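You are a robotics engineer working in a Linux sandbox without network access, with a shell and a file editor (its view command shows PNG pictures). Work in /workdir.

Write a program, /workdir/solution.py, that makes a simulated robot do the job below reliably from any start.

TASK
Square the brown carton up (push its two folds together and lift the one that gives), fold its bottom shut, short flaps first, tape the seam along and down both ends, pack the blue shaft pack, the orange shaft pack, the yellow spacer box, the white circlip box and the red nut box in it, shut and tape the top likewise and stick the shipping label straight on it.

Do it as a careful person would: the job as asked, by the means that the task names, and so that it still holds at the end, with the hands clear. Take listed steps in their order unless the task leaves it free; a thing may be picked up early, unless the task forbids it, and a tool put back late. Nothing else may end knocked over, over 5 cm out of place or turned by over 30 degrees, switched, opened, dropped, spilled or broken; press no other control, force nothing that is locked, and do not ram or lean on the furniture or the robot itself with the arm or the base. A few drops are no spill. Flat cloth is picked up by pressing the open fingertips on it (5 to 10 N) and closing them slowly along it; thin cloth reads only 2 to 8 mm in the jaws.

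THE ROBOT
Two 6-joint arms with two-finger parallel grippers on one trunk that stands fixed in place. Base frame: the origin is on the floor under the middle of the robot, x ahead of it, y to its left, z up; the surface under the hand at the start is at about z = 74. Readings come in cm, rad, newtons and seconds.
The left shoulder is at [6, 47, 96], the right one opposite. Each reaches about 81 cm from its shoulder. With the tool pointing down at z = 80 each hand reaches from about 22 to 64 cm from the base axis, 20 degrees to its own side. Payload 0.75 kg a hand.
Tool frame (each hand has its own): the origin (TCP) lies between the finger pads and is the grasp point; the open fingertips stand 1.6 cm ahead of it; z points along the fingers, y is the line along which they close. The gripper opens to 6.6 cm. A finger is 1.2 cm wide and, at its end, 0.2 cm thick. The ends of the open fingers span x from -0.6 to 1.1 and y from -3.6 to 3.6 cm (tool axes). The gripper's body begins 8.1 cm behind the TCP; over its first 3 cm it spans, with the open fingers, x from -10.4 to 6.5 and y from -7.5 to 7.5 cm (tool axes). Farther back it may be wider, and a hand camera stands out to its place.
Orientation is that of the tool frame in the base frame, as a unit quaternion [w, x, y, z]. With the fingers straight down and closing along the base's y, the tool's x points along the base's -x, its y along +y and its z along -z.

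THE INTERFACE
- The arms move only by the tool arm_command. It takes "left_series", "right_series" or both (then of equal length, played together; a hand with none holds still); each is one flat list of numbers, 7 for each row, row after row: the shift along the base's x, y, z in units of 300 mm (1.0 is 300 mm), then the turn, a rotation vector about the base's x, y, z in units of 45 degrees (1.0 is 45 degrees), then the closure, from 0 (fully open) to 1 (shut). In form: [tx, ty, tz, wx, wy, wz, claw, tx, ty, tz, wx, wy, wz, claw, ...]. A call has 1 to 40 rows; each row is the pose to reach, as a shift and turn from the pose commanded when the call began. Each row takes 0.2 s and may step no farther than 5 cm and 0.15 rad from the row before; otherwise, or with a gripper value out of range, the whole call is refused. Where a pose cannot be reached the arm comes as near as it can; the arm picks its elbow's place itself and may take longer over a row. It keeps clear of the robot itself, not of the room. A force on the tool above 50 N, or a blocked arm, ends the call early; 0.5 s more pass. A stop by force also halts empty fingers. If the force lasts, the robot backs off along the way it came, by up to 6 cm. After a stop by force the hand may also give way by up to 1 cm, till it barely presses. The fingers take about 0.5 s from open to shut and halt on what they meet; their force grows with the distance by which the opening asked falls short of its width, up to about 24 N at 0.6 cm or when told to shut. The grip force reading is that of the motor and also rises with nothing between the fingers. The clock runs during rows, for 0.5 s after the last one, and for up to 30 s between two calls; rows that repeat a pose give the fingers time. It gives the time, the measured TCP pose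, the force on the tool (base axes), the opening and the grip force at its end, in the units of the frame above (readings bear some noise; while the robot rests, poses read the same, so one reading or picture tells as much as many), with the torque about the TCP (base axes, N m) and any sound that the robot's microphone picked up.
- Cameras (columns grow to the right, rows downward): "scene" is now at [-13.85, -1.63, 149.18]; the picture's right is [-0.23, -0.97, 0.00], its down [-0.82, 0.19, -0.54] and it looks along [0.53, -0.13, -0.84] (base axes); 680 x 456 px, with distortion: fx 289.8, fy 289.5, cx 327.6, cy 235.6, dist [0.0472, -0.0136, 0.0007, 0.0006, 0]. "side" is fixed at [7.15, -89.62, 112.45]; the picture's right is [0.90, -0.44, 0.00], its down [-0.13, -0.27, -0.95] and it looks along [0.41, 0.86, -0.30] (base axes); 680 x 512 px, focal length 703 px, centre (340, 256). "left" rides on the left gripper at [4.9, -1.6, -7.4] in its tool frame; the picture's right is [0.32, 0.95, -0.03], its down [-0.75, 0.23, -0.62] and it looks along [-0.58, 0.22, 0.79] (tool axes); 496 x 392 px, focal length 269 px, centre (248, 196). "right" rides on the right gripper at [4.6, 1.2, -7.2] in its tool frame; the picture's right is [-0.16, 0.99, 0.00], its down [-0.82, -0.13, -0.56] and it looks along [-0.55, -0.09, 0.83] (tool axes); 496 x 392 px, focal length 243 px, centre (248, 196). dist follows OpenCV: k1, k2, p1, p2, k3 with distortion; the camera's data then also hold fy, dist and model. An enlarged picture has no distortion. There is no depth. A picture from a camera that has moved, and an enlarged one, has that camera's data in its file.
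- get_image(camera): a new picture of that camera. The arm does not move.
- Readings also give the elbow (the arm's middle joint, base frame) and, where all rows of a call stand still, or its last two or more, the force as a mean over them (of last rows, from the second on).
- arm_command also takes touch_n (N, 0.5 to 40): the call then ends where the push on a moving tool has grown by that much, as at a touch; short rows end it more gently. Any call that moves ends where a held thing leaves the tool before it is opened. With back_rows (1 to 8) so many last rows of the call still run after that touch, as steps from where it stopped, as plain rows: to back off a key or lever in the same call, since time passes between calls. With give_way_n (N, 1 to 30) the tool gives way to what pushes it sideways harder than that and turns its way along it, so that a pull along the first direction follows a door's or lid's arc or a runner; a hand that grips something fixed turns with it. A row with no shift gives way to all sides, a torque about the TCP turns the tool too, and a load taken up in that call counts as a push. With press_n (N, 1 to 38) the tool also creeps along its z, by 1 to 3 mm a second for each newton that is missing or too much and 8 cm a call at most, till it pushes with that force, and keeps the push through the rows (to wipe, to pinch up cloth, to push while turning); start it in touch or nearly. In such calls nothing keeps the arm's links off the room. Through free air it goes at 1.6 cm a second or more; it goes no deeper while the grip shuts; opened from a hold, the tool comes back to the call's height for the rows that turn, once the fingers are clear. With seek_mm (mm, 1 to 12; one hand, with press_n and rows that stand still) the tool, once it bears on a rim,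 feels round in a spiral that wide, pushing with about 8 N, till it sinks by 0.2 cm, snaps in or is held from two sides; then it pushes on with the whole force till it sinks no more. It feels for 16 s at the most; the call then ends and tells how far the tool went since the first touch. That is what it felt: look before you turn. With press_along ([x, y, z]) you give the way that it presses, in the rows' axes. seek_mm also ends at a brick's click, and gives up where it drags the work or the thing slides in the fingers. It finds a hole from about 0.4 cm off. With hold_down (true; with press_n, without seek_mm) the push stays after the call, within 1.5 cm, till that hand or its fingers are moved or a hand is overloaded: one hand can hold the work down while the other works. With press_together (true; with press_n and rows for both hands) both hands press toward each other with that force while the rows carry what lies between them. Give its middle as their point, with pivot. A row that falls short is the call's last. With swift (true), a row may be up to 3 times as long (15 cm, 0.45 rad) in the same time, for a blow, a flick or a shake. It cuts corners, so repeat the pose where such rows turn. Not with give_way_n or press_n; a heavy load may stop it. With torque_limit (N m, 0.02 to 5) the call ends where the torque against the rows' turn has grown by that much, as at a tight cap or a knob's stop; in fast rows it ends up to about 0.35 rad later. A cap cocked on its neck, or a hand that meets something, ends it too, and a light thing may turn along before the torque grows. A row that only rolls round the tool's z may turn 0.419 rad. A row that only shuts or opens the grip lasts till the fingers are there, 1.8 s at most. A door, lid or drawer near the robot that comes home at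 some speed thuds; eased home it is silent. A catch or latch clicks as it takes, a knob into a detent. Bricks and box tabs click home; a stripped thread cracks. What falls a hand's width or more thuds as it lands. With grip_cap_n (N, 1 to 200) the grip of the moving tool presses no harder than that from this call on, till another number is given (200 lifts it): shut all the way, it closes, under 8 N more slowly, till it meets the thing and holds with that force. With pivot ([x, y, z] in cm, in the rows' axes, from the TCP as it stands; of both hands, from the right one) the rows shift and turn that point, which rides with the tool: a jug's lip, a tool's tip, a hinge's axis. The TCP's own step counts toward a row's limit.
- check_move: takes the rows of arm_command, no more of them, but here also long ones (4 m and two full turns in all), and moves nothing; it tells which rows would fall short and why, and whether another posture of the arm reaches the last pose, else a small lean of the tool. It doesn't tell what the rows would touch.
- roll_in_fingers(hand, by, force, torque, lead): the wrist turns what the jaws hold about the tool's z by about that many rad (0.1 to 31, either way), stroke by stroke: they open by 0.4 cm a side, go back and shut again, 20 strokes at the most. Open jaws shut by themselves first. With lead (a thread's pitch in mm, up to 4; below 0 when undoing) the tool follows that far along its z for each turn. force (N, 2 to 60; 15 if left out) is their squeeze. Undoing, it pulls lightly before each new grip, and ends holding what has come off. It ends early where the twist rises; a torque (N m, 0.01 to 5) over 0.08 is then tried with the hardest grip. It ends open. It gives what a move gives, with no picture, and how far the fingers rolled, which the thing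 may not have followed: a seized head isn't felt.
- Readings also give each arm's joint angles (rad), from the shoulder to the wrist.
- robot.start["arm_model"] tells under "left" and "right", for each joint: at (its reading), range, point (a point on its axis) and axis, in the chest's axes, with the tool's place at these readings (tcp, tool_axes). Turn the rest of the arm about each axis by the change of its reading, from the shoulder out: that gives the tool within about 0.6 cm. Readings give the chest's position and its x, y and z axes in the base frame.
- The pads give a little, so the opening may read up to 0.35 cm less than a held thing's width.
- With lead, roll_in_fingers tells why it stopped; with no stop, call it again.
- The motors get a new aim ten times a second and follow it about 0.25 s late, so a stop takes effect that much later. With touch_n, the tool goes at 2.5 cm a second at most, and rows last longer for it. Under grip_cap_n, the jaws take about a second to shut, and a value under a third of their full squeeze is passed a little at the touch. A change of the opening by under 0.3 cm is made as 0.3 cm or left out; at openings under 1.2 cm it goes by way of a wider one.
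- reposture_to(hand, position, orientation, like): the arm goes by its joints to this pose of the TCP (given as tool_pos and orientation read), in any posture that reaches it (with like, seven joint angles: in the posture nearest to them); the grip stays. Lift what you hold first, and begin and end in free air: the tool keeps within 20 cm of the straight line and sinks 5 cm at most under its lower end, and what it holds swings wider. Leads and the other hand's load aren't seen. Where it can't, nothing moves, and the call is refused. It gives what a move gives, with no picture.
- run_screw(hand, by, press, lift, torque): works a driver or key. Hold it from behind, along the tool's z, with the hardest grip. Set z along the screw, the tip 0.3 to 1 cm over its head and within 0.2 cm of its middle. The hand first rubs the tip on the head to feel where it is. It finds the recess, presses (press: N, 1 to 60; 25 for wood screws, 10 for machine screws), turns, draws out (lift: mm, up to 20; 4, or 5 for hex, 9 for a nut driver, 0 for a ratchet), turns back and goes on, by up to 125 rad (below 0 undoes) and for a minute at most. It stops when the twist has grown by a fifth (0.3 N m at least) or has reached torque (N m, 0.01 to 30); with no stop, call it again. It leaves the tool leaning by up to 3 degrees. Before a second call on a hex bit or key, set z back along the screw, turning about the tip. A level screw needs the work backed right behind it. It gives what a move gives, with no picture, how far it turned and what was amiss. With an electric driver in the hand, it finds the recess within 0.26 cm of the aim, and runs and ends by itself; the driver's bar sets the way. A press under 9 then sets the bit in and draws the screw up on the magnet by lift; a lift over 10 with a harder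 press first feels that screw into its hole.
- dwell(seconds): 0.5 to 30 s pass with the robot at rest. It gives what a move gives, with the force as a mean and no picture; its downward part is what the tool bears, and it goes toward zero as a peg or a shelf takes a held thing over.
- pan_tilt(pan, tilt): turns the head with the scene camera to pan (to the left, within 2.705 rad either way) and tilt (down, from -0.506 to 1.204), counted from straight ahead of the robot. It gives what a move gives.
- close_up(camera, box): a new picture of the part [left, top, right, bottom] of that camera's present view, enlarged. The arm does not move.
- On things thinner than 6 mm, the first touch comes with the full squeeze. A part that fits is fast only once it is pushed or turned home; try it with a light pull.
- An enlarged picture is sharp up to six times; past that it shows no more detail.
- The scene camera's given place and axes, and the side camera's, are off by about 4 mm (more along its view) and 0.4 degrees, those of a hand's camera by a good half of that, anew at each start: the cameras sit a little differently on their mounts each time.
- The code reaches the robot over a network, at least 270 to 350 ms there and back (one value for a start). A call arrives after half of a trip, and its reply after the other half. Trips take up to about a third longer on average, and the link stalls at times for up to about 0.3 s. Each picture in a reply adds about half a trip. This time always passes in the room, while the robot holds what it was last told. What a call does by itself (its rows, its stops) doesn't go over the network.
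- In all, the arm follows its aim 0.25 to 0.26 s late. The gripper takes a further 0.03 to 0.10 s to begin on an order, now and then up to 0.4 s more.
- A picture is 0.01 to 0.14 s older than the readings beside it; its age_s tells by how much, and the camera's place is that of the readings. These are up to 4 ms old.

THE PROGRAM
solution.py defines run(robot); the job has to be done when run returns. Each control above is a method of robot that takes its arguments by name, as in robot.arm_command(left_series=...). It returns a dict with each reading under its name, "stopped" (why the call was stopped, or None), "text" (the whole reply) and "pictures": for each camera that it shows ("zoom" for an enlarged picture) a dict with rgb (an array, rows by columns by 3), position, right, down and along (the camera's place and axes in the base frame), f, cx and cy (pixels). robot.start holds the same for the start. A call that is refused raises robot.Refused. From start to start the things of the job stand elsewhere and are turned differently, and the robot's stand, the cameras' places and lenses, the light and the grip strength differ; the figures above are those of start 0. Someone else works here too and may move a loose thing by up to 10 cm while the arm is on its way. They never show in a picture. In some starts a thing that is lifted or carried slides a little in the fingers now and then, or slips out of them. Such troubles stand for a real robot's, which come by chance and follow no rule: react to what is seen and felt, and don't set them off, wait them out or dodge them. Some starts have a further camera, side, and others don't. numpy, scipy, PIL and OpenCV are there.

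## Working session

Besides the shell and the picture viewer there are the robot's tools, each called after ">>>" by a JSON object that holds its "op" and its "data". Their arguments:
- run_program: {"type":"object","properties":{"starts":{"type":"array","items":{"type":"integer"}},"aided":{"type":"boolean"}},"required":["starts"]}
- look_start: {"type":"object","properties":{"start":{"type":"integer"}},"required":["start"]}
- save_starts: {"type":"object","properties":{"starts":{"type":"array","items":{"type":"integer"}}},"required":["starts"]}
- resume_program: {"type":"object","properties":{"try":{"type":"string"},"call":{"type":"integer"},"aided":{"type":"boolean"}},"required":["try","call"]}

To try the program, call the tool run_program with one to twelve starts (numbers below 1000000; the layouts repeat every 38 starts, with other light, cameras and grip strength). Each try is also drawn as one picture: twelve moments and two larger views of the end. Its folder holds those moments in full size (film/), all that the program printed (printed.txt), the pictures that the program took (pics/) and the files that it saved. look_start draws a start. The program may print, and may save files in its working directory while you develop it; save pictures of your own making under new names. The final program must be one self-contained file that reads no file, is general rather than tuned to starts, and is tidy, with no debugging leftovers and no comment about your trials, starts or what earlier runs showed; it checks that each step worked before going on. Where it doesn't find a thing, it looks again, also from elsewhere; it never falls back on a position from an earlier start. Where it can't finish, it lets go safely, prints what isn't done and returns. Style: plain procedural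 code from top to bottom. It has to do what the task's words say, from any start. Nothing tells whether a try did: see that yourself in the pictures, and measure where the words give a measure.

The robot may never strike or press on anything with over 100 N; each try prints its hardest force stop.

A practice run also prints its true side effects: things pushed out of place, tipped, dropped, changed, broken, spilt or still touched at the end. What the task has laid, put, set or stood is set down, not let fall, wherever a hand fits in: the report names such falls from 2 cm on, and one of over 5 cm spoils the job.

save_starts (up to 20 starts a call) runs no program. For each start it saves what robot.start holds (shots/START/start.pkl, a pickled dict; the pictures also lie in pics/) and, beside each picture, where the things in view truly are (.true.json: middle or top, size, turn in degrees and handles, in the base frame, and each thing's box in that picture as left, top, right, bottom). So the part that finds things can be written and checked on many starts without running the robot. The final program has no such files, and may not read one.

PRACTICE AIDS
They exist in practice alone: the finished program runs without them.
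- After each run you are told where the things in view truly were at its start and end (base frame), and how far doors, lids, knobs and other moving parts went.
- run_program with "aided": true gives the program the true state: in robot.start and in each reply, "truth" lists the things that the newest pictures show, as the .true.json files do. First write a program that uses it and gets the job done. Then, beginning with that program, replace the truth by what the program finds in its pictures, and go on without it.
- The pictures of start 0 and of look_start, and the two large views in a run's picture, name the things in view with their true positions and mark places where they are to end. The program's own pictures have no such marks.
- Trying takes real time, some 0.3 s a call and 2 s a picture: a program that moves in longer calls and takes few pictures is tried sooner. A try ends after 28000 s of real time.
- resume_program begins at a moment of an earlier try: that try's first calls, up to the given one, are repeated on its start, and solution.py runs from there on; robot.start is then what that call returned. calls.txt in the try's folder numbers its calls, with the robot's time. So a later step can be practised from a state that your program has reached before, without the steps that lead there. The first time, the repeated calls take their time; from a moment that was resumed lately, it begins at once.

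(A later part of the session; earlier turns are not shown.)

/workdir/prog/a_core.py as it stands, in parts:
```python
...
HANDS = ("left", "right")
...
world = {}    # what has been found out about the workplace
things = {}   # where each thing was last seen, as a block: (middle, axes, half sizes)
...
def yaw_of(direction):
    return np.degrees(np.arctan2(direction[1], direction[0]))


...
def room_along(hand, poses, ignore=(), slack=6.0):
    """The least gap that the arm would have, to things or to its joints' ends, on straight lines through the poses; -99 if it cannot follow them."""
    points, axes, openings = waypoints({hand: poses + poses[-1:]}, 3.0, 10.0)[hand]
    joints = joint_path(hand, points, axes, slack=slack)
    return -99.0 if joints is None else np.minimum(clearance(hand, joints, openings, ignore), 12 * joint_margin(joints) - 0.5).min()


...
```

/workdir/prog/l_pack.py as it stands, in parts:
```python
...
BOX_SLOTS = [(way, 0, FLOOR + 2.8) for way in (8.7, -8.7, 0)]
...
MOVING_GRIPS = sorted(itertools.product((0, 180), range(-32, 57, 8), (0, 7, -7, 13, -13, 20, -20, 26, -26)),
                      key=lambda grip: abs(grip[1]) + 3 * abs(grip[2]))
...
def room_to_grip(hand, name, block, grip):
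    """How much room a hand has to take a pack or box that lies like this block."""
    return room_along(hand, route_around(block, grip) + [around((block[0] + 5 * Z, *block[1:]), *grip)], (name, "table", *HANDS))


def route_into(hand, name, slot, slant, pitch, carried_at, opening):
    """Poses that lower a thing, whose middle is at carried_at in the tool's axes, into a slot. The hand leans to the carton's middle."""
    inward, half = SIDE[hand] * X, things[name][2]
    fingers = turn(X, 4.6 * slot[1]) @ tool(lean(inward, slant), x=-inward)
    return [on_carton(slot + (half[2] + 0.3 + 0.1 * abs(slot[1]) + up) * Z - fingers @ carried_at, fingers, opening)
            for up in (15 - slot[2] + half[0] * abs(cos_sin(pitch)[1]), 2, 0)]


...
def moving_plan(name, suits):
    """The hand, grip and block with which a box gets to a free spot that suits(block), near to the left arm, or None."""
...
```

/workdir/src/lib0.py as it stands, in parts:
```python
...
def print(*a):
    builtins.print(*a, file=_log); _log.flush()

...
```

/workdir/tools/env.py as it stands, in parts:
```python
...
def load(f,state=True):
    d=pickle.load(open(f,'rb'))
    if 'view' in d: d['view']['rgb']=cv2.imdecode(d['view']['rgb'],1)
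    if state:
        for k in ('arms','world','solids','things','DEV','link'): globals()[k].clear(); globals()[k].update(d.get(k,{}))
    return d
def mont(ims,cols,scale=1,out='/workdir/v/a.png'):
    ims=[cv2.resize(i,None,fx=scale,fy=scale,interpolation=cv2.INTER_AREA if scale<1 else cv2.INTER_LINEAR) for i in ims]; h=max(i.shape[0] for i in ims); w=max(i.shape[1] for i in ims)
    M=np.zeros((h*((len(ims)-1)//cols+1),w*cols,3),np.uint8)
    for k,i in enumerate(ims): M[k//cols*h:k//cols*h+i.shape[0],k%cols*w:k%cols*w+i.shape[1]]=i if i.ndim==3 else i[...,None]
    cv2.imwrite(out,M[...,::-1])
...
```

View /workdir/v/a.png

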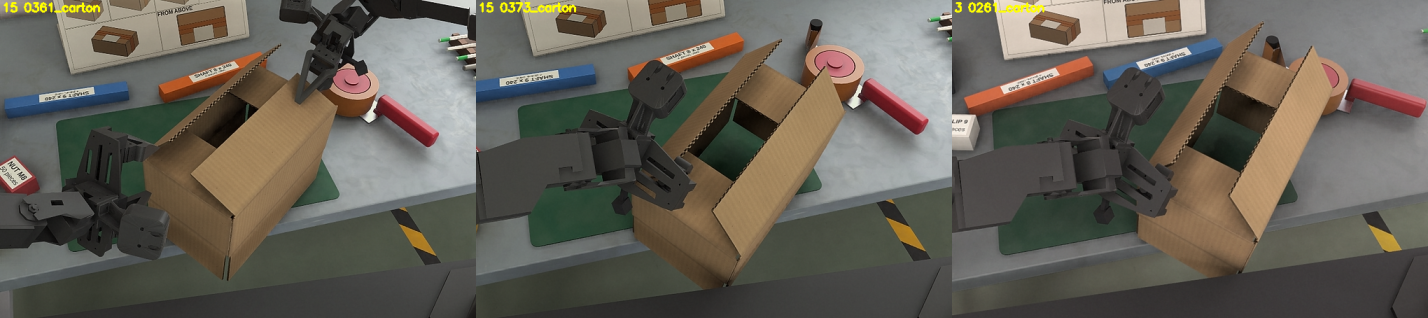

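```bash
cd /workdir; cat prog/l_pack.py
```

```text
# ------------------------------------------------------------------ packing

FLOOR = BOARD / 2 - HINGE_HEIGHTS[1]
# Where things go in the carton, as u, w and the height that they rest on: the packs side by side, the boxes in a row on them.
PACK_SLOTS = [(0, across, FLOOR) for across in (2.5, -2.5)]
BOX_SLOTS = [(way, 0, FLOOR + 2.8) for way in (8.7, -8.7, 0)]
SPREAD = (-15, -15, -15, -15)
BOX_CORNER = np.array([28.0, 32.0])   # boxes that are in the way go as near to here as they can
# Ways to take a pack or box, the easiest first: from which end, and how far the hand leans along it and across it.
MOVING_GRIPS = sorted(itertools.product((0, 180), range(-32, 57, 8), (0, 7, -7, 13, -13, 20, -20, 26, -26)),
                      key=lambda grip: abs(grip[1]) + 3 * abs(grip[2]))
LIFTING_GRIPS = [grip for grip in MOVING_GRIPS if grip[1] <= 32 and abs(grip[2]) <= 13]
DRAWING_GRIPS = sorted(itertools.product((0, 180), range(-12, 49, 12), (0, 9, -9, 18, -18, 25, -25, 31, -31)),
                       key=lambda grip: abs(grip[1] - 13) + 3 * abs(grip[2]))


def inside_flap(hand, outward, angle, up=0.0):
    """A pose with the fingertips on the inside of a flap that leans out by this angle."""
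    c, s = cos_sin(angle)
    return on_carton(outward * (CARTON_HALF - 0.9 + 6 * s) + (4.9 + 6 * c + up) * Z, tool(lean(-X, 35), x=X), 0, hand)


def splay_flaps():
    """Bends the upper flaps outward, opposite ones at once, to give a hand room between them."""
    see_standing()
    rows = [(X, -30, 5)] + [(outward, angle) for outward in (X, -Y) for angle in (-25, 0, 20, 36, 37, 36, 10, -25)] + [(-Y, -25, 5)]
    routes = come_to_carton(lambda: {hand: [inside_flap(hand, *row) for row in rows] for hand in HANDS})
    along(routes, 1, None, step=0.9)
    for hand in HANDS:
        park(hand)
    see_standing(SPREAD, OPEN)
    if max(world["upper flaps"][::2]) > -4:
        raise Trouble("the flaps do not stay apart")


@functools.cache
def leaning_fingers(end, slant, sideways):
    return turn(Z, end) @ turn(X, sideways) @ tool(lean(X, slant), x=-X)


def around(block, end, slant, sideways, back=0.0, offset=0.0, play=1.8):
    """A pose with a finger on each side of a pack or box. The hand leans by slant along it and by sideways across it."""
    half = block[2]
    opening = min(2 * half[1] + play, FULL_OPENING)
    fingers = leaning_fingers(end, slant, sideways)
    lowest = 0.55 + (opening / 2 - 0.6) * abs(cos_sin(sideways)[1]) + 0.6 * abs(cos_sin(slant)[1])
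    depth = 0.4 + min(half[2] - lowest, 0.8)
    return in_frame(block, [offset, 0, 0.4] - (depth / fingers[2, 2] + back) * fingers[:, 2], fingers, opening)


def route_around(block, grip, offset=0.0):
    return [around(block, *grip, back, offset, play) for back, play in ((10, 1.8), (3.5, 1.8), (0, 1.8), (0, 0.8))]


def likely_grips(hand, name, block, grips, offset, weight):
    """Those of the grips that a hand has the reach, the strength and the room for."""
    fingers = block[1] @ np.array([leaning_fingers(*grip) for grip in grips])
    tips = block[0] + offset * block[1][:, 0] + 0.4 * Z - fingers[:, :, 2] / fingers[:, 2:, 2] / 2
    joints = postures_for(hand, tips, fingers)
    fit = (joint_margin(joints).max(1) > 0.08) & (strength_to_spare(hand, tips, fingers, weight) > 0.3)
    if fit.any():
        fit[fit] = clearance(hand, joints[fit, 0], 2 * block[2][1] + 1, (name, "table", *HANDS)) > 0
    return list(itertools.compress(grips, fit))


def room_to_grip(hand, name, block, grip):
    """How much room a hand has to take a pack or box that lies like this block."""
    return room_along(hand, route_around(block, grip) + [around((block[0] + 5 * Z, *block[1:]), *grip)], (name, "table", *HANDS))


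def route_into(hand, name, slot, slant, pitch, carried_at, opening):
    """Poses that lower a thing, whose middle is at carried_at in the tool's axes, into a slot. The hand leans to the carton's middle."""
    inward, half = SIDE[hand] * X, things[name][2]
    fingers = turn(X, 4.6 * slot[1]) @ tool(lean(inward, slant), x=-inward)
    return [on_carton(slot + (half[2] + 0.3 + 0.1 * abs(slot[1]) + up) * Z - fingers @ carried_at, fingers, opening)
            for up in (15 - slot[2] + half[0] * abs(cos_sin(pitch)[1]), 2, 0)]


def packing_plan(name, block, slots, reserve=0.0):
    """The best hand, grip, slot and slant in the carton for a thing that lies like this block, or None."""
    @functools.cache
    def room_at_table(hand, grip):
        return room_to_grip(hand, name, block, grip)

    @functools.cache
    def room_in_carton(hand, slot, slant, pitch):
        return room_along(hand, route_into(hand, name, slot, slant, pitch, -0.8 * Z, 2 * block[2][1] + 1), ("table", *HANDS))

    def awkwardness(hand, grip, slot, slant):
        roll = 4.6 * slot[1] * SIDE[hand] - grip[2]
        return abs(grip[1]) + 3 * abs(grip[2]) + abs(roll) + 5 * abs(slant - grip[1]) + 40 * slots.index(slot) * (name in BOXES)

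    plans = sorted(((hand, grip, slot, grip[1] + pitch) for hand in HANDS
                    for grip in likely_grips(hand, name, block, LIFTING_GRIPS, 0, WEIGHTS[name] + 0.4 * reserve)
                    for slot in slots for pitch in (0, -8, 8, -16)), key=lambda plan: awkwardness(*plan))
    for least in (1.0, 0.2 + 0.7 * reserve):
        for hand, grip, slot, slant in plans:
            if room_at_table(hand, grip) > least and room_in_carton(hand, slot, slant, slant - grip[1]) > least / 2 - 0.2:
                return hand, grip, slot, slant
    return None


def drawn(block, offset, swing, pull, lift=0.0):
    """Where a pack that is held at an offset from its middle lies, when it is swung round its other end, pulled and lifted."""
    (middle, axes, half), end = block, np.sign(offset)
    turned = axes @ turn(Z, swing) @ turn(Y, -end * np.degrees(lift / (2 * half[0])))
    return middle + end * ((half[0] + pull) * turned[:, 0] - half[0] * axes[:, 0]), turned, half


def stages_of(name, draws):
    """How a pack lies before and after each stroke (swing, pull) of the draws (hand, offset, strokes)."""
    stages = [things[name]]
    for _, offset, strokes in draws:
        for stroke in strokes:
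            stages.append(drawn(stages[-1], offset, *stroke))
    return stages


def drawing_route(name, draw, grip):
    """Poses that take a pack near one end, draw it over the table and leave it."""
    offset, stages = draw[1], stages_of(name, [draw])
    return (route_around(stages[0], grip, offset) + [around(drawn(block, offset, 0, 0, 1.3), *grip, 0, offset, 0.8) for block in stages]
            + [around(stages[-1], *grip, back, offset, 0.8) for back in (0, 0.3, 6)])


def outline_of(block):
    middle, axes, half = block
    return middle + np.array([[x, y, 0] for x in np.linspace(-1, 1, 2 + int(half[0])) for y in (-1, 0, 1)]) * half @ axes.T


def gap_to_others(name, block):
    return gap_to(outline_of(block), all_but(name)).min()


def trips(before, after, offset):
    """Whether the end of a pack that lies on the table would be pushed against the mat's edge."""
    gaps = [gap_to(middle - np.sign(offset) * half[0] * axes[:, 0], [world["mat"]]) for middle, axes, half in (before, after)]
    return gaps[0] > -2 and gaps[1] < min(gaps[0], 2)


def drawing_plan(name, slots):
    """Searches for draws that bring a pack to where it can be lifted. Gives them and the grip for the first, or None."""
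    first_gap, first_grips, queue, seen = gap_to_others(name, things[name]) - 0.4, {}, [], set()

    def offer(effort, block, grips, draws):
        way_to_go = min(length((block[0] - shoulder(hand)) * FLAT) for hand in HANDS)
        heapq.heappush(queue, (effort + way_to_go, draws, effort, block, grips))

    def offer_new_draws(effort, block, draws):
        for hand, share in itertools.product(HANDS, (0.88, -0.88, 0.6, -0.6) if name in PACKS else (0.6, -0.6)):
            offer(effort + 18 - 12 * abs(share), block, DRAWING_GRIPS, draws + [(hand, share * block[2][0], ())])

    @functools.cache
    def best_grip(draw):
        return most_room(draw[0], first_grips[draw], lambda *grip: drawing_route(name, draw, grip), (name, "table", *HANDS), 0.3)

    offer_new_draws(0, things[name], [])
    while queue and len(seen) < 6000:
        _, draws, effort, block, grips = heapq.heappop(queue)
        hand, offset, strokes = draws[-1]
        state = (hand, offset, not strokes, *np.round(block[0] / 2), round(yaw_of(block[1][:, 0]) / 8))
        if state in seen or gap_to_others(name, block) < min(1.6 if draws[1:] else 0.8, first_gap):
            continue
        if draws[1:] and best_grip(draws[0])[0] < -0.4:
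            continue
        seen.add(state)
        grips = likely_grips(hand, name, block, grips, offset, 0)
        if not grips:
            continue
        first_grips.setdefault(draws[0], grips)
        for swing, pull in ((8, 0), (-8, 0), (0, 3), (0, -3)):
            after = drawn(block, offset, swing, pull)
            if pull >= 0 or not trips(block, after, offset):
                offer(effort + 1 + 2 * (pull < 0), after, grips, draws[:-1] + [(hand, offset, (*strokes, (swing, pull)))])
        if strokes:
            offer_new_draws(effort + abs(grips[0][2]) / 6, block, draws)
            if packing_plan(name, block, slots, 1.0) and best_grip(draws[0])[0] > -0.4:
                note("search", len(seen), len(draws))  # dev
                return draws, best_grip(draws[0])[1]
    note("search", len(seen), "failed")  # dev
    return None


def cleared_drawing_plan(name, slots):
    """Moves the boxes off the way that a thing is best drawn along, and gives the plan for drawing it."""
    boxes = {box: solids.pop(box) for box in BOXES if box in solids}
    plan = drawing_plan(name, slots)
    solids.update(boxes)
    for margin in (3, 9) if plan else ():
        clear_boxes([(middle, axes, half + margin) for middle, axes, half in stages_of(name, plan[0])], 1)
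        if among_boxes := drawing_plan(name, slots):
            return among_boxes
    raise Trouble(f"the {name} is out of reach")


def draw_nearer(name, slots):
    """A pack is too heavy to lift at arm's length, so it is first drawn nearer by one end."""
    draws, grip = cleared_drawing_plan(name, slots)
    hand = draws[0][0]
    note("draw", name, hand, draws[0][1], "".join({8: "L", -8: "R", 3: "p", -3: "X"}[sum(s)] for s in draws[0][2]), grip)  # dev
    park(OTHER[hand])
    travel(hand, drawing_route(name, draws[0], grip))
    check_unmoved(hand, name)
    route = drawing_route(name, draws[0], grip)
    move(step=0.9, hold=1, **{hand: route[1:4]})
    set_jaws(0, [hand], SQUEEZES[name])
    show("end grip", [hand])  # dev
    move(step=0.4, hold=1, push={hand: WEIGHTS[name] / 2 * Z}, **{hand: [(*route[4][:2], 0)]})
    move(step=0.8, swing=3, **{hand: [(*pose[:2], 0) for pose in route[5:-3]]})
    show("drawn", [hand])  # dev
    move(step=0.4, push={hand: 0 * Z}, **{hand: [(*route[-3][:2], 0)]})
    move(hold=3, **{hand: [(*route[-2][:2], 5.5)]})
    move(**{hand: [(*route[-1][:2], 5.5)]})
    note_place(name, stages_of(name, draws[:1])[-1])
    note("expected", things[name][0], yaw_of(things[name][1][:, 0]))  # dev
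    if not confirmed(name, look(hand)):
        park(hand)
        find(name)


def moving_plan(name, suits):
    """The hand, grip and block with which a box gets to a free spot that suits(block), near to the left arm, or None."""
    def with_fingers(block):
        return (*block[:2], block[2] + 1.6 * Y)

    middle, _, half = things[name]
    others = [with_fingers(things[box]) for box in BOXES if box != name and box in solids]
    spots = np.array(sorted(itertools.product(range(22, 60), range(-10, 51), [middle[2]]), key=lambda spot: length(spot[:2] - BOX_CORNER)))
    spots = spots[(gap_to(spots, [world["table top"]]) < -3.2) & (gap_to(spots, all_but(name)) > 4.5)]
    for least, hand in itertools.product((0.5, -1), HANDS):
        grips = {(*grip[:2], 0): grip for grip in MOVING_GRIPS[::-1] if room_to_grip(hand, name, things[name], grip) > least}
        for spot, yaw in itertools.product(spots if grips else (), (90, -90, 60, -120, 120, -60, 0, 180)):
            goal = (spot, turn(Z, yaw), half)
            if gap_to(outline_of(goal), others).min() > 1 and gap_to_others(name, with_fingers(goal)) > 1 and suits(goal):
                for squared in likely_grips(hand, name, goal, [grip for grip in MOVING_GRIPS if grip in grips], 0, 0):
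                    if room_to_grip(hand, name, goal, squared) > 0.7:
                        return hand, grips[squared], goal
    return None


def move_aside(name, hand, grip, goal):
    note("aside", name, hand, grip, things[name][0], goal[0], yaw_of(goal[1][:, 0]))  # dev
    take(hand, name, lambda: route_around(things[name], grip))
    put_down(hand, goal)
    park(hand)


def well_placed(name, zones, margin, block):
    """Whether a box would be out of the zones, and could be taken while the carton stands open at the packing place."""
    if gap_to(outline_of(block), zones).min() < margin:
        return False
    x, y, yaw = world["packing place"]
    present, solids[CARTON] = solids[CARTON], carton_blocks([x, y, world["table"] + CARTON_HALF[2]], turn(Z, yaw), SPREAD, SHUT)
    within_reach = any(room_to_grip("left", name, block, grip) > 0.8 for grip in likely_grips("left", name, block, MOVING_GRIPS, 0, 0))
    solids[CARTON] = present
    return within_reach


def clear_boxes(zones, rounds):
    """Moves the boxes out of the zones. From the second round on, all are moved closer together to make room."""
    boxes = sorted((name for name in BOXES if name in solids), key=lambda name: length(things[name][0][:2] - BOX_CORNER))
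    for k, name in enumerate(boxes * rounds):
        misplaced = [box for box in boxes if not well_placed(box, zones, 0, things[box])]
        if name in misplaced or (misplaced and k >= len(boxes)):
            plan = moving_plan(name, functools.partial(well_placed, name, zones, 0.7))
            if plan and (name in misplaced or length(plan[2][0] - things[name][0]) > 1.2):
                move_aside(name, *plan)


def make_room():
    """Moves the boxes away from where the carton is going to be handled."""
    for name in BOXES:
        find(name)
    middle, axes, half = find(CARTON)
    needed = [(middle - 24 * axes[:, 0], axes, np.array([4.0, 3.0, 9.0])), (middle - 22 * axes[:, 0], axes, np.array([3.5, 13.5, 9.0])),
              (*standing_frame(*world["packing place"]), CARTON_HALF + [2, 2, 20])]
    clear_boxes(needed, 3)
    if any(gap_to(outline_of(things[name]), needed).min() < -1 for name in BOXES):
        raise Trouble("a box is in the carton's way")


def pack(name):
    """Puts a pack or box into one of the free slots."""
    slots = [slot for slot in (PACK_SLOTS if name in PACKS else BOX_SLOTS) if slot not in world["packed"].values()]
    see_standing()
    find(name)
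    for _ in range(7):
        plan = packing_plan(name, things[name], slots)
        if plan:
            break
        if name in BOXES and (detour := moving_plan(name, lambda block: packing_plan(name, block, slots))):
            move_aside(name, *detour)
        else:
            draw_nearer(name, slots)
    if not plan:
        raise Trouble(f"no hand can bring the {name} to the carton")
    hand, grip, slot, slant = plan
    note("plan", name, plan)  # dev
    park(OTHER[hand])
    take(hand, name, lambda: route_around(things[name], grip))

    def route():
        return route_into(hand, name, slot, slant, slant - grip[1], arms[hand]["weight point"], 0)

    travel(hand, route())
    see_in_hand(hand)
    see_standing()
    above, nearly, down = route()
    move(step=1, hold=1, **{hand: [above, nearly]})
    move(step=0.4, hold=1, **{hand: [down]})
    show("down", [hand]); dev_inside(hand)  # dev
    if pose_now(hand)[0][2] > down[0][2] + 1.4 or not gripped(hand, name):
        raise Trouble(f"the {name} does not get down into the carton")
    release(hand, min(2 * things[name][2][1] + 1.2, FULL_OPENING))
    world["packed"][name] = slot
    move(step=1.2, **{hand: [shifted(hand, above[0] - down[0])]})
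    dev_inside(hand)  # dev
    park(hand)
```

```bash
cd /workdir; awk '$1>=128 && $1<=175' runs/095_start19/log.txt | cut -c1-190; awk '$1>=525' runs/095_start19/log.txt | cut -c1-190 | head -12
```

```text
129 spotted brown carton scene 1.00 0.98 [ 41.1  -30.11  75.54] -110.90 err [-0.23  0.16  0.04] 0.10
130 spotted white shipping label scene 1.00 1.00 [59.01 11.49 82.27] 11.20 err [-0.15  0.13 -0.07] 0.20
131 spotted red tape gun scene 0.98 0.98 [ 41.21 -64.07  77.67] 35.00 err [ 0.14 -0.04 -0.07] -0.00
132 spotted blue shaft pack scene 1.00 1.00 [ 67.5  -16.97  76.17] -114.20 err [-0.06  0.16 -0.07] -0.20
133 spotted orange shaft pack scene 1.00 0.98 [ 58.33 -41.86  76.17] -91.60 err [-0.03  0.08 -0.07] 0.40
134 spotted yellow spacer box scene 1.00 1.00 [33.7   0.2  76.69] -97.20 err [-0.07  0.03 -0.14] 0.80
135 spotted red nut box scene 1.00 1.00 [44.07  9.42 76.68] -80.70 err [-0.19  0.06  0.05] 0.30
136 spotted white circlip box scene 1.00 1.00 [43.48 18.56 76.63] -156.60 err [-0.09  0.2  -0.01] 1.40
137 mat 41.98 -26.56 -97.36 0.95 0.51
137 CKPT making room t 254.20 cpu 27.51
138 spotted yellow spacer box scene 1.00 1.00 [33.7   0.19 76.69] -97.20 err [-0.07  0.03 -0.14] 0.80
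139 spotted white circlip box scene 1.00 1.00 [43.45 18.58 76.64] -156.90 err [-0.12  0.22  0.  ] 1.10
140 spotted red nut box scene 1.00 1.00 [44.07  9.41 76.68] -80.80 err [-0.19  0.05  0.05] 0.20
141 spotted brown carton scene 1.00 0.98 [ 41.09 -30.11  75.54] -110.90 err [-0. -0.  0.] 0.10
141 aside red nut box left (0 0 0) [44.07  9.41 76.68] [34.   25.   76.68] 90.00
143 spotted red nut box left 1.00 1.00 [44.    9.33 76.68] -80.60 err [-0.26 -0.03  0.05] 0.40
146 grip red nut box l p [43.72  9.35 75.5 ] dp [-0.28  0.02 -0.38] dR [ 0.   0.2 -0. ] F [0.8 0.2 3. ] w 0.0
146 TROUBLE the red nut box is not in the jaws (make_room:2138 clear_boxes:2128 move_aside:2104 take:1602 close_on:1588)
146 CKPT trouble t 281.60 cpu 30.51
160 spotted yellow spacer box scene 1.00 1.00 [33.7   0.19 76.69] -97.20 err [-0.07  0.03 -0.14] 0.80
161 spotted white circlip box scene 1.00 1.00 [43.44 18.56 76.64] -156.80 err [-0.13  0.2   0.01] 1.20
162 spotted red nut box scene 1.00 1.00 [51.48  4.27 76.68] -80.60 err [-0.19  0.11  0.04] 0.40
163 spotted brown carton scene 1.00 0.98 [ 41.09 -30.11  75.54] -110.90 err [-0. -0.  0.] 0.10
163 aside yellow spacer box left (0 0 0) [33.7   0.19 76.69] [34.   25.   76.69] 90.00
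165 spotted yellow spacer box left 1.00 0.95 [33.52  0.12 76.69] -97.80 err [-0.24 -0.04 -0.14] 0.20
168 grip yellow spacer box l p [33.31  0.06 75.55] dp [-0.21 -0.06 -0.34] dR [ 0.2  0.3 -0.1] F [ 3.3 -4.9  3.3] w 5.12
169 trial l p [33.39 -0.02 77.79] dp [-0.14 -0.14 -0.1 ] dR [ 0.1  0.2 -0.2] F [-0.9  1.6 -7.4] w 5.12
169 strength 24.63 126.00
170 lifted l p [33.32 -0.12 80.8 ] dp [-0.21 -0.24 -0.1 ] dR [ 0.1  0.1 -0.4] F [-1.7  1.7 -8.3] w 5.12
526 inside ((blue [ 0.36 -2.87 -3.13] -94.00 0) (orange [ 0.23  2.84 -3.13] -95.00 0) (yellow [8.92 0.14 0.17] 85.00 0) (white [-0.51  0.06  0.17] -96.00 0))
527 CKPT packing the red nut box t 1199.20 cpu 78.51
528 carton fit [ 36.68  -4.05 -95.36  90.54 -15.   -14.47  -7.21 -15.46] 1.00 1.00
528  carton (45.10 -5.00 80.30) -96.00 90  {}
529 spotted red nut box scene 1.00 1.00 [52.   23.31 76.66] -58.60 err [-0.27  0.05  0.03] 0.40
529 search 6000 failed
529 TROUBLE the red nut box is out of reach (pack:2155 draw_nearer:2059 cleared_drawing_plan:2054)
529 CKPT trouble t 1199.20 cpu 655.80
540 carton fit [ 36.66  -4.04 -95.4   90.51 -15.   -14.58  -7.58 -15.58] 1.00 1.00
540  carton (45.10 -5.00 80.30) -96.00 90  {}
541 spotted red nut box scene 1.00 1.00 [51.99 23.31 76.66] -58.70 err [-0.27  0.05  0.03] 0.30
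541 search 6000 failed
```

```bash
cd /workdir; cat tools/env.py; grep -E "aside|draw " runs/095_start19/log.txt | cut -c1-150; python3 - <<'E'
exec(open('/workdir/tools/env.py').read())
d=load(sorted(glob.glob('runs/095_start19/view_0530*'))[0])
name='red nut box'
print({k:(v[0],round(yaw_of(v[1][:,0]))) for k,v in things.items()}, world['packed'], list(solids))
for hand in HANDS:
    r=sorted([(round(room_to_grip(hand,name,things[name],g),2),g) for g in MOVING_GRIPS],reverse=True)[:12]; print(hand,r)
slots=[s for s in BOX_SLOTS if s not in world['packed'].values()]
t=time.time(); print(moving_plan(name, lambda b: True), time.time()-t)
mont([d['view']['rgb']],1,1.2)
E
```

```text
# exec this: program namespace for offline work
import os,sys,glob
os.makedirs('/tmp/dry',exist_ok=True); os.chdir('/tmp/dry')
for _p in sorted(glob.glob('/workdir/prog/[a-z]_*.py'))+['/workdir/prog/dev.py']: exec(compile(open(_p).read(),_p,'exec'))
os.chdir('/workdir'); STATE=''
def note(*a): print(*map(_f,a))
def dev_view(*a,**k): pass
def load(f,state=True):
    d=pickle.load(open(f,'rb'))
    if 'view' in d: d['view']['rgb']=cv2.imdecode(d['view']['rgb'],1)
    if state:
        for k in ('arms','world','solids','things','DEV','link'): globals()[k].clear(); globals()[k].update(d.get(k,{}))
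    return d
def mont(ims,cols,scale=1,out='/workdir/v/a.png'):
    ims=[cv2.resize(i,None,fx=scale,fy=scale,interpolation=cv2.INTER_AREA if scale<1 else cv2.INTER_LINEAR) for i in ims]; h=max(i.shape[0] for i in ims); w=max(i.shape[1] for i in ims)
    M=np.zeros((h*((len(ims)-1)//cols+1),w*cols,3),np.uint8)
    for k,i in enumerate(ims): M[k//cols*h:k//cols*h+i.shape[0],k%cols*w:k%cols*w+i.shape[1]]=i if i.ndim==3 else i[...,None]
    cv2.imwrite(out,M[...,::-1])
def draw(view,parts,col=(0,255,0),im=None):
    im=view['rgb'].copy() if im is None else im
    cv2.drawContours(im,cv2.findContours(silhouette(view,parts),cv2.RETR_LIST,cv2.CHAIN_APPROX_NONE)[0],-1,col,1); return im
141 aside red nut box left (0 0 0) [44.07  9.41 76.68] [34.   25.   76.68] 90.00
146 TROUBLE the red nut box is not in the jaws (make_room:2138 clear_boxes:2128 move_aside:2104 take:1602 close_on:1588)
163 aside yellow spacer box left (0 0 0) [33.7   0.19 76.69] [34.   25.   76.69] 90.00
178 aside red nut box left (0 0 26) [51.48  4.27 76.68] [52.   23.   76.68] 120.00
438 draw blue shaft pack right 10.82 RRpppp (180 12 0)
{'brown carton': (array([36.68, -4.05, 80.27]), -95), 'white shipping label': (array([59.01, 11.49, 82.27]), 11), 'red tape gun': (array([ 41.35, -64.11,  77.67]), 35), 'blue shaft pack': (array([ 56.55, -24.28,  76.17]), -130), 'orange shaft pack': (array([ 58.42, -41.89,  76.17]), -91), 'yellow spacer box': (array([34.24, 25.35, 76.66]), -89), 'red nut box': (array([52.  , 23.31, 76.66]), -59), 'white circlip box': (array([42.81, 18.22, 76.45]), -158)} {'blue shaft pack': (0, -2.5, -4.5), 'orange shaft pack': (0, 2.5, -4.5), 'yellow spacer box': (8.7, 0, -1.7000000000000002), 'white circlip box': (0, 0, -1.7000000000000002)} ['back of the table', 'brown carton', 'white shipping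 label', 'red tape gun', 'red nut box']
left [(np.float64(7.17), (180, -32, -26)), (np.float64(7.06), (180, -32, -20)), (np.float64(7.03), (0, 40, 20)), (np.float64(6.94), (180, -32, -13)), (np.float64(6.9), (0, 32, 13)), (np.float64(6.85), (0, 40, 13)), (np.float64(6.71), (180, -32, -7)), (np.float64(6.71), (0, 32, 7)), (np.float64(6.7), (0, 48, 26)), (np.float64(6.64), (0, 48, 20)), (np.float64(6.63), (180, -24, -26)), (np.float64(6.61), (0, 40, 7))]
right [(-99.0, (180, 56, 26)), (-99.0, (180, 56, 20)), (-99.0, (180, 56, 13)), (-99.0, (180, 56, 7)), (-99.0, (180, 56, 0)), (-99.0, (180, 56, -7)), (-99.0, (180, 56, -13)), (-99.0, (180, 56, -20)), (-99.0, (180, 56, -26)), (-99.0, (180, 48, 26)), (-99.0, (180, 48, 20)), (-99.0, (180, 48, 13))]
('left', (0, 0, 0), (array([34.  , 25.  , 76.66]), array([[ 0., -1.,  0.],
       [ 1.,  0.,  0.],
       [ 0.,  0.,  1.]]), array([3.78, 2.54, 1.9 ]))) 0.2017371654510498
```

View /workdir/v/a.png

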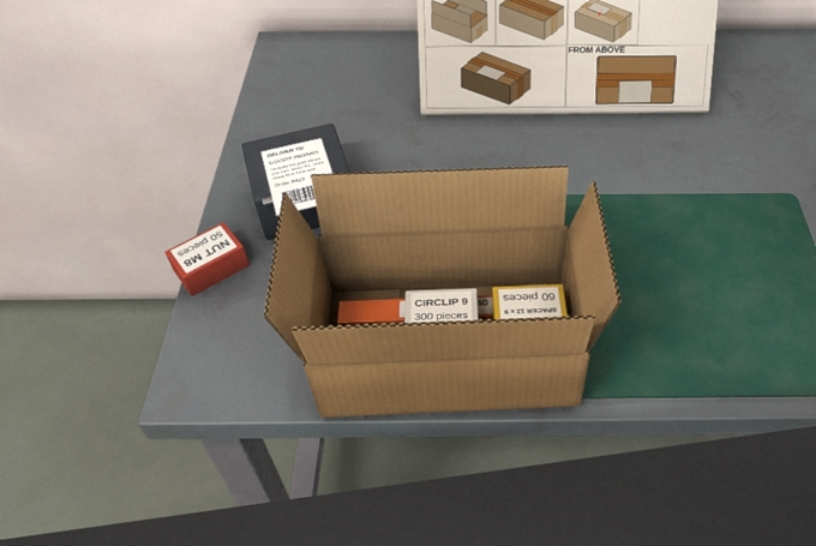

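```bash
cd /workdir; cat prog/d_things.py | sed -n 1,185p; python3 - <<'E'
exec(open('/workdir/tools/env.py').read())
d=load(sorted(glob.glob('runs/095_start19/view_0530*'))[0])
name='red nut box'; print(world['upper flaps'])
for slot in BOX_SLOTS:
  for hand in HANDS:
    print(slot,hand,[(s,round(float(room_along(hand, route_into(hand, name, slot, s, 0, -0.8 * Z, 2 * things[name][2][1] + 1), ("table", *HANDS))),2)) for s in range(-32,41,8)])
E
```

```text
# ------------------------------------------------------------------ finding the things

PACKS = ("blue shaft pack", "orange shaft pack")
BOXES = ("yellow spacer box", "white circlip box", "red nut box")
CARTON, GUN, LABEL = "brown carton", "red tape gun", "white shipping label"
HALF_SIZES = {**dict.fromkeys(PACKS, (12.3, 1.5, 1.4)), **dict.fromkeys(BOXES, (3.72, 2.5, 1.87)),
              CARTON: (21.5, 13.1, 0.77), GUN: (15.35, 6.25, 2.9), LABEL: (5.7, 3.8, 0.01)}
FEEDER_HEIGHT = 7.5
WORK_AREA = (np.array([49.0, -14.0, 78.0]), np.eye(3), np.array([30.0, 72.0, 9.0]))
HALF_LENGTH, HALF_WIDTH, BOARD, FLAP = 13.5, 8.0, 0.4, 8.0   # the carton's inside, its board and its flaps
HINGE_HEIGHTS = (5.1, 4.7, 5.1, 4.7)                         # above the walls' middle: near, right, far and left flap
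OPEN, SHUT = (0, 0, 0, 0), (90, 90, 90, 90)                  # the angles of these flaps
MAT = 0.2
GUN_HUB = np.array([3.55, 1.0, 0.0])


def carton_blocks(middle, axes, upper, lower, corner_angle=90.0):
    """Each wall with its upper and its lower flap; upper and lower give the flaps' angles."""
    slant, blocks = heading(corner_angle), []
    for k, (along, hinge) in enumerate(zip((X, slant, -X, -slant), HINGE_HEIGHTS)):
        half, out = (HALF_LENGTH, HALF_WIDTH)[k % 2], np.array([along[1], -along[0], 0])
        centre = (-HALF_WIDTH * slant, HALF_LENGTH * X, HALF_WIDTH * slant, -HALF_LENGTH * X)[k] + BOARD / 2 * out
        blocks.append((centre, [along, out, Z], [half, BOARD / 2, hinge]))
        for up, angle in ((Z, upper[k]), (-Z, lower[k])):
            c, s = cos_sin(angle)
            blocks.append((centre + hinge * up + (FLAP / 2 - 0.1) * (c * up - s * out), [along, c * out + s * up, c * up - s * out],
                           [half - 0.3, BOARD / 2, FLAP / 2 + 0.1]))
    return [(middle + axes @ centre, axes @ np.transpose(rows), np.array(half)) for centre, rows, half in blocks]


def as_parts(blocks):
    return [corners_of(*block) for block in blocks]


def gun_blocks(middle, axes):
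    """The tape gun's handle, head and roll. Its x points to its head."""
    blocks = [([-8.85, -1.7, 0], 0, [6.45, 1.2, 1.7]), ([12, -3.6, 0], 0, [3.7, 2.8, 2.9])]
    blocks += [(GUN_HUB, yaw, [5.4, 2.2, 2.9]) for yaw in (0, 45, 90, 135)]
    return [(middle + axes @ centre, axes @ turn(Z, yaw), np.array(half)) for centre, yaw, half in blocks]


def gun_parts(middle, axes):
    """The tape gun's red parts: its handle and the hub of its roll."""
    rim = np.array([heading(angle) for angle in range(0, 360, 20)])
    handle = [[x, -1.7 + i * y, j * z] for x in (-15.3, -2.4) for y, z in ((1.05, 1.3), (0.6, 1.75)) for i in (-1, 1) for j in (-1, 1)]
    return [middle + np.array(part) @ axes.T for part in (handle, GUN_HUB + 2.45 * Z + 3.75 * rim)]


def as_block(name, numbers):
    """Middle, axes and half sizes of a thing on the table, from its x, y, yaw, scale and extra height."""
    x, y, yaw, scale, lift = numbers
    half = scale * np.array(HALF_SIZES[name])
    return np.array([x, y, world["table"] + lift + (FEEDER_HEIGHT if name == LABEL else half[2])]), turn(Z, yaw), half


def looks_of(name, block):
    """The shapes that a thing's colour may take. Of a white box, any side may be as dark as the table."""
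    middle, axes, _ = block
    corners = corners_of(*block)
    if name == CARTON:
        return [as_parts(carton_blocks(middle, axes @ turn(X, 90), OPEN, OPEN, 2.0))]
    if name == GUN:
        return [gun_parts(middle, axes)]
    if name == "white circlip box":
        return [[corners[[1, 3, 5, 7] + feet]] for feet in ([0, 2, 4, 6], [], [0, 2], [0, 4])]
    return [[corners]]


def sightings(name, view):
    """Fits of a thing to each patch of its colour in the work area: (merit, agreement, share seen, numbers)."""
    hidden = hidden_part(view, as_parts(solids.get(CARTON, []) if name != CARTON else []))
    spread = np.array([3, 3, 30, 0.03 if name in BOXES else 1e-4, 1e-4 if world["table felt"] else 1.0])
    anchor = np.vstack(looks_of(name, as_block(name, [0, 0, 0, 1, 0]))[0][:1 if name == GUN else None]).mean(0)
    others = [block for other in PACKS + BOXES + (LABEL,) if other != name for block in solids.get(other, [])]
    for mask in colour_masks(view, name.split()[0]):
        edges = edge_pixels(mask, hidden)
        for contour in cv2.findContours(mask, cv2.RETR_EXTERNAL, cv2.CHAIN_APPROX_SIMPLE)[0]:
            if cv2.contourArea(contour) < 100:
                continue
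            spot = point_at(view, np.array(cv2.minAreaRect(contour)[0]), anchor[2])
            area = cv2.contourArea(cv2.convexHull(contour)) / pixels_per_cm(view, spot) ** 2
            if not 5 < area < 12 * np.prod(HALF_SIZES[name][:2]) or gap_to(spot, [WORK_AREA]) > 0 or gap_to(spot, others) < 0.5:
                continue
            guesses = [[*(spot - turn(Z, yaw) @ anchor)[:2], yaw, 1, 0] for yaw in range(-180, 180, 12)]
            if name in things and gap_to(spot, [things[name]]) < 1:
                guesses.append([*things[name][0][:2], yaw_of(things[name][1][:, 0]), 1, 0])
            for k in range(len(looks_of(name, as_block(name, guesses[0])))):
                numbers, agreement, seen = fit_outline(view, edges, hidden, lambda n: looks_of(name, as_block(name, n))[k], guesses, spread)
                yield agreement ** 2 * seen * area ** 0.15, agreement, seen, numbers


def note_place(name, block):
    things[name] = middle, axes, _ = block
    solids[name] = gun_blocks(middle, axes) if name == GUN else [block]
    if name == LABEL:
        solids[name].append((middle + axes @ [3, 0, -FEEDER_HEIGHT / 2], axes, np.array([5.5, 5.9, FEEDER_HEIGHT / 2])))


def spotted(name, view, least_seen):
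    """Looks for a thing in one view and, if enough of its outline shows, notes where it is."""
    fits = [fit for fit in sightings(name, view) if fit[1] > 0.7 and fit[2] > least_seen]
    dev_view("spot_" + name.split()[0] + name.split()[-1], view)  # dev
    if not fits:
        note("not spotted", name, view["camera"])  # dev
        return False
    numbers = max(fits, key=lambda fit: fit[0])[3]
    if name != GUN and heading(numbers[2]) @ (X if name == LABEL else -Y) < 0:
        numbers[2] += 180
    note_place(name, as_block(name, numbers))
    dev_spotted(name, view, max(fits, key=lambda fit: fit[0])[1:])  # dev
    return True


def confirmed(name, view):
    """Whether a view shows a thing about where it is thought to be. If so, its place is corrected."""
    middle, axes, half = things[name]

    def block(numbers):
        return middle + axes @ numbers[:3], axes @ turn(Z, numbers[3]), half

    hidden = hidden_part(view, as_parts(solids[CARTON]) if name != CARTON else ())
    end_on = name in PACKS and view["camera"] in HANDS   # such a view tells little about the place along the pack
    guesses, spread = [[way, 0, 0, 0] for way in ((0,) if end_on else (0, 3, -3, 6, -6, 9, -9))], [0.06 if end_on else 0.7, 0.7, 0.03, 4]
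    numbers, agreement, seen = max((best_fit(view, name.split()[0], hidden, lambda n: looks_of(name, block(n))[k], guesses, spread)
                                    for k in range(len(looks_of(name, things[name])))), key=lambda fit: fit[1])
    dev_view("conf_" + name.split()[0] + name.split()[-1], view, parts=looks_of(name, block(numbers))[0])  # dev
    if agreement < 0.7 or seen < 0.3 or length(numbers[:2]) > 1.8 or abs(numbers[3]) > 10:
        note("not confirmed", name, view["camera"], numbers, agreement, seen)  # dev
        return False
    note_place(name, block(numbers * [1, 1, 0, 1]))
    dev_spotted(name, view, (agreement, seen))  # dev
    return True


def look_around(pan=-0.15):
    """Turns the head to the work area and gives views of its left, middle and right part."""
    ask("pan_tilt", pan=pan, tilt=0.85)
    look("scene")
    middle, axes, half = WORK_AREA
    return [look_closely(corners_of(middle + y * Y, axes, [half[0] - 4, half[1] - 42, 0]), 0) for y in (0, 40, -40)]


def searched_out(name, views):
    """Looks closely at the likeliest patches in wide views until one of them is the thing."""
    fits = sorted((fit for view in views for fit in sightings(name, view)), key=lambda fit: -fit[0])
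    tried = []
    for block in (as_block(name, fit[3]) for fit in fits):
        if len(tried) < 4 and all(length(block[0] - place) > 6 for place in tried):
            tried.append(block[0])
            if spotted(name, look_closely(corners_of(*block), 5), 0.6):
                return True
    return False


def peek(hand, target):
    """Brings a hand's camera above a point and gives its view, or None where the arm cannot get there."""
    away = unit((target - shoulder(hand)) * FLAT)
    for back, height, angle in itertools.product((4, 10, 16), (20, 27), (-15, 0, 15)):
        pose = (target - back * away + height * Z, tool(lean(away, angle), x=-away), FULL_OPENING)
        if room_along(hand, [pose]) > 3:
            travel(hand, [pose])
            return look(hand)
    return None


def find(name):
    """Finds a thing on the table, where it was last seen or elsewhere, and gives its middle, axes and half sizes."""
    if name in things:
        view = look_closely(corners_of(*things[name]), 5)
        if spotted(name, view, 0.6) or confirmed(name, view):
            return things[name]
    free_hands = [hand for hand in HANDS if not arms[hand]["holds"]]
    spots = [things[name][0]] if name in things else []
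    for pan in (-0.15, 0.1):
        for spot in spots:
            hand = min(free_hands, key=lambda hand: length(spot - shoulder(hand)))
            view = peek(hand, spot)
            if view and spotted(name, view, 0.5):
                return things[name]
        for hand in free_hands:
            park(hand)
        if searched_out(name, look_around(pan)):
            return things[name]
        spots = [np.array([x, y, world["table"]]) for y in (35, 8, -18, -45) for x in (32, 60)]
    raise Trouble(f"the {name} is not to be found")
[-15.   -14.47  -7.21 -15.46]
(8.7, 0, -1.7000000000000002) left [(-32, -99.0), (-24, -99.0), (-16, -99.0), (-8, -99.0), (0, -99.0), (8, -99.0), (16, -99.0), (24, -99.0), (32, -99.0), (40, 0.69)]
(8.7, 0, -1.7000000000000002) right [(-32, 0.8), (-24, 0.91), (-16, 1.01), (-8, 1.09), (0, -0.27), (8, -1.6), (16, -1.46), (24, -1.96), (32, -3.16), (40, -1.58)]
(-8.7, 0, -1.7000000000000002) left [(-32, -99.0), (-24, -99.0), (-16, -99.0), (-8, -99.0), (0, -0.2), (8, -1.53), (16, -1.42), (24, -1.83), (32, -3.3), (40, -1.69)]
(-8.7, 0, -1.7000000000000002) right [(-32, -99.0), (-24, -99.0), (-16, -99.0), (-8, -99.0), (0, -99.0), (8, -99.0), (16, -99.0), (24, 0.93), (32, 0.82), (40, 0.69)]
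(0, 0, -1.7000000000000002) left [(-32, -99.0), (-24, -99.0), (-16, -99.0), (-8, -99.0), (0, -99.0), (8, -99.0), (16, -0.12), (24, 0.93), (32, 0.82), (40, 0.69)]
(0, 0, -1.7000000000000002) right [(-32, -99.0), (-24, -99.0), (-16, -99.0), (-8, -99.0), (0, 1.14), (8, 1.09), (16, 1.02), (24, 0.93), (32, 0.82), (40, 0.69)]
```

```bash
cd /workdir; awk '$1>=128 && $1<=268' runs/095_start36/log.txt | grep -vE "spotted|strength|trial|lifted" | cut -c1-170 | head -70
```

```text
138 mat 44.42 -25.02 -93.75 0.97 0.63
138 CKPT making room t 283.90 cpu 33.16
142 aside white circlip box left (0 0 0) [46.81 13.48 75.83] [40.   26.   75.83] 60.00
147 grip white circlip box l p [46.2  13.17 74.74] dp [-0.38  0.03 -0.29] dR [0.1 0.5 0.2] F [-5.2  3.8  3.4] w 5.23
156 aside yellow spacer box left (0 8 -13) [49.45  1.71 75.85] [49.   25.   75.85] 90.00
161 grip yellow spacer box l p [49.68  1.03 75.22] dp [ 0.16 -0.12  0.11] dR [ 0.  -0.6  0.1] F [-15.5  16.7   3.1] w 5.52
170 CKPT squaring the carton up t 370.00 cpu 38.71
171 carton fit [ 46.09  -3.51 -94.07   2.2    0.34] 1.00 1.00
171  carton (45.50 -17.20 74.30) -94.00 0  {}
171 roomiest 1.53 (25 20) 0.70 25 0.16 2
175 carton fit [ 46.06  -3.5  -94.02   2.11   0.34] 1.00 0.97
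175  carton (45.50 -17.20 74.30) -94.00 0  {backwall:178.0 leftwall:2.0}
176 touch 0.00 0.01 -0.15
177 push 15 -0.01 -0.26 (0.08 -0.15)
179 carton fit [ 46.39  -3.21 -94.57  16.24   0.29] 1.00 0.89
179  carton (45.70 -16.80 74.40) -94.00 0  {backwall:163.7 leftwall:16.3}
182 forked l p [46.03 -4.15 74.93] dp [ 0.    0.26 -0.42] dR [ 0.6 -0.   0.1] F [ 2.3 -1.7  0.8] w 0.0
182 forked r p [ 42.56 -27.7   90.24] dp [0.23 0.26 0.45] dR [ 1.  -0.3 -0.9] F [-8.3 -3.1 11.4] w 6.59
183 carton fit [ 46.07  -4.57 -93.88  97.13  -0.53] 0.93 0.86
183  carton (45.20 -18.00 74.70) -94.00 2  {backwall:82.1 leftwall:97.9 rightwall:97.9}
186 carton fit [ 45.44  -4.51 -92.74  97.6   -0.42] 0.86 0.83
186  carton (45.00 -18.00 74.30) -93.00 0  {backwall:83.0 rightwall:97.0}
189 over carton (44.80 -18.60 74.30) -87.00 0  {backwall:45.0 rightwall:135.0}
189 over r p [ 42.88 -20.07  85.52] dp [0.21 0.01 0.12] dR [ 0.1 -0.  -0.2] F [-5.8 -4.8  7.7] w 6.59
202 carton fit [ 43.14  -5.46 -87.51  90.68  -0.02] 0.91 0.91
202  carton (44.10 -19.10 74.30) -88.00 0  {}
202 CKPT standing it on its top t 455.40 cpu 49.62
202 roomiest left 1.85 (31 10)
202 roomiest right 1.20 (43 10)
205 carton fit [ 44.07  -5.75 -89.73  86.7    0.68] 0.53 0.41
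205  carton (44.50 -19.30 76.00) -90.00 10  {backB:16.4 backwall:92.2 frontB:5.1 leftwall:87.8 rightwall:87.8}
206 carton fit [ 43.94  -5.77 -89.73  86.     1.37] 0.60 0.47
206  carton (44.50 -19.30 76.00) -90.00 10  {backB:16.5 backwall:92.3 frontB:5.1 leftwall:87.7 rightwall:87.7}
207 carton fit [ 44.07  -5.54 -90.91  84.58   2.74] 0.57 0.45
207  carton (44.50 -19.30 76.00) -90.00 10  {backB:16.7 backwall:92.3 frontB:5.1 leftwall:87.7 rightwall:87.7}
207 roomiest left 2.33 (31 10)
207 roomiest right 1.19 (49 16)
210 carton fit [ 45.33  -6.37 -91.94  82.29  -0.15] 0.49 0.39
210  carton (45.00 -19.90 76.60) -92.00 13  {backB:13.3 backwall:97.3 frontB:5.0 leftB:-3.0 leftwall:82.7 rightwall:82.7}
211 carton fit [ 45.27  -6.41 -91.58  82.87  -0.62] 0.50 0.40
211  carton (45.00 -19.90 76.60) -92.00 13  {backB:13.3 backwall:97.3 frontB:5.0 leftB:-3.0 leftwall:82.7 rightwall:82.7}
212 carton fit [ 45.38  -6.38 -91.97  82.5   -0.33] 0.49 0.39
212  carton (45.00 -19.90 76.60) -92.00 13  {backB:13.3 backwall:97.3 frontB:5.0 leftB:-3.0 leftwall:82.7 rightwall:82.7}
212 TROUBLE the carton is not as expected (<lambda>:2330 carry_by_flaps:1433 come_to_carton:1392 see_lying:1163 fit_carton:1150)
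212 CKPT trouble t 481.80 cpu 55.68
226 roomiest left 2.33 (31 10)
226 roomiest right 1.19 (49 16)
229 carton fit [ 46.26  -6.29 -92.7   82.09  -0.4 ] 0.84 0.69
229  carton (45.90 -19.80 74.30) -93.00 0  {backB:6.0 backwall:98.5 leftwall:81.5 rightwall:81.5}
229 roomiest left 2.58 (25 10)
229 roomiest right 1.44 (37 4)
232 carton fit [ 46.26  -6.3  -92.72  82.12  -0.36] 0.84 0.66
232  carton (45.90 -19.80 74.30) -93.00 0  {backB:6.0 backwall:98.5 leftwall:81.5 rightwall:81.5}
234 pinch l p [36.87 -5.98 85.55] dp [ 0.13 -0.09  0.07] dR [ 0.2 -0.2 -0.3] F [-2.9 11.5  4. ] w 0.25
234 pinch r p [ 35.45 -34.34  84.4 ] dp [0.12 0.11 0.12] dR [ 0.2 -0.2  0.2] F [-6.  -2.9  3.3] w 0.25
236 carried l p [37.97 10.51 98.15] dp [-0.03 -0.04 -0.13] dR [0.1 0.1 0.2] F [-14.9  10.   -4.9] w 0.25
236 carried r p [ 36.76 -18.04  98.4 ] dp [-0.04  0.    0.06] dR [-0.2 -0.  -0.1] F [-14.8  -8.6  -4.6] w 0.25
237  carton (27.10 -4.00 88.30) -91.00 91  {backB:5.8 leftB:-8.7 rightB:-3.8}
241 carton fit [ 35.9   -2.96 -88.96  89.18   0.     0.98   8.28  -2.09] 1.00 0.80
241  carton (27.80 -3.00 87.00) -90.00 89  {backB:5.5}
241 CKPT bringing it to the taping place t 558.00 cpu 57.68
241 roomiest left 2.75 (-5 16)
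241 roomiest right 8.54 (-5 10)
244 carton fit [ 35.9   -2.89 -88.92  89.8    0.     0.79   8.24  -2.14] 1.00 0.89
244  carton (27.80 -3.00 87.00) -90.00 89  {backB:5.5}
246 pinch l p [35.28 11.92 96.33] dp [-0.34 -0.17 -0.33] dR [-0.1  0.4 -0.6] F [-0.3 -0.1  5.3] w 0.27
246 pinch r p [ 36.08 -17.22  96.68] dp [-0.08  0.28 -0.1 ] dR [0.2 0.  0.2] F [3.4 2.1 6.6] w 0.25
248 carried l p [28.31 -4.98 98.  ] dp [-0.03  0.08 -0.16] dR [ 0.2  0.  -0.1] F [-4.4 14.6 -6.1] w 0.25
248 carried r p [ 46.06 -28.31  98.23] dp [-0.29  0.23 -0.06] dR [0.1 0.4 0.1] F [-12.9  -2.2  -4.4] w 0.25
249  carton (31.10 -22.00 88.60) -54.00 89  {backB:5.5 leftB:-13.1 rightB:-10.3}
```

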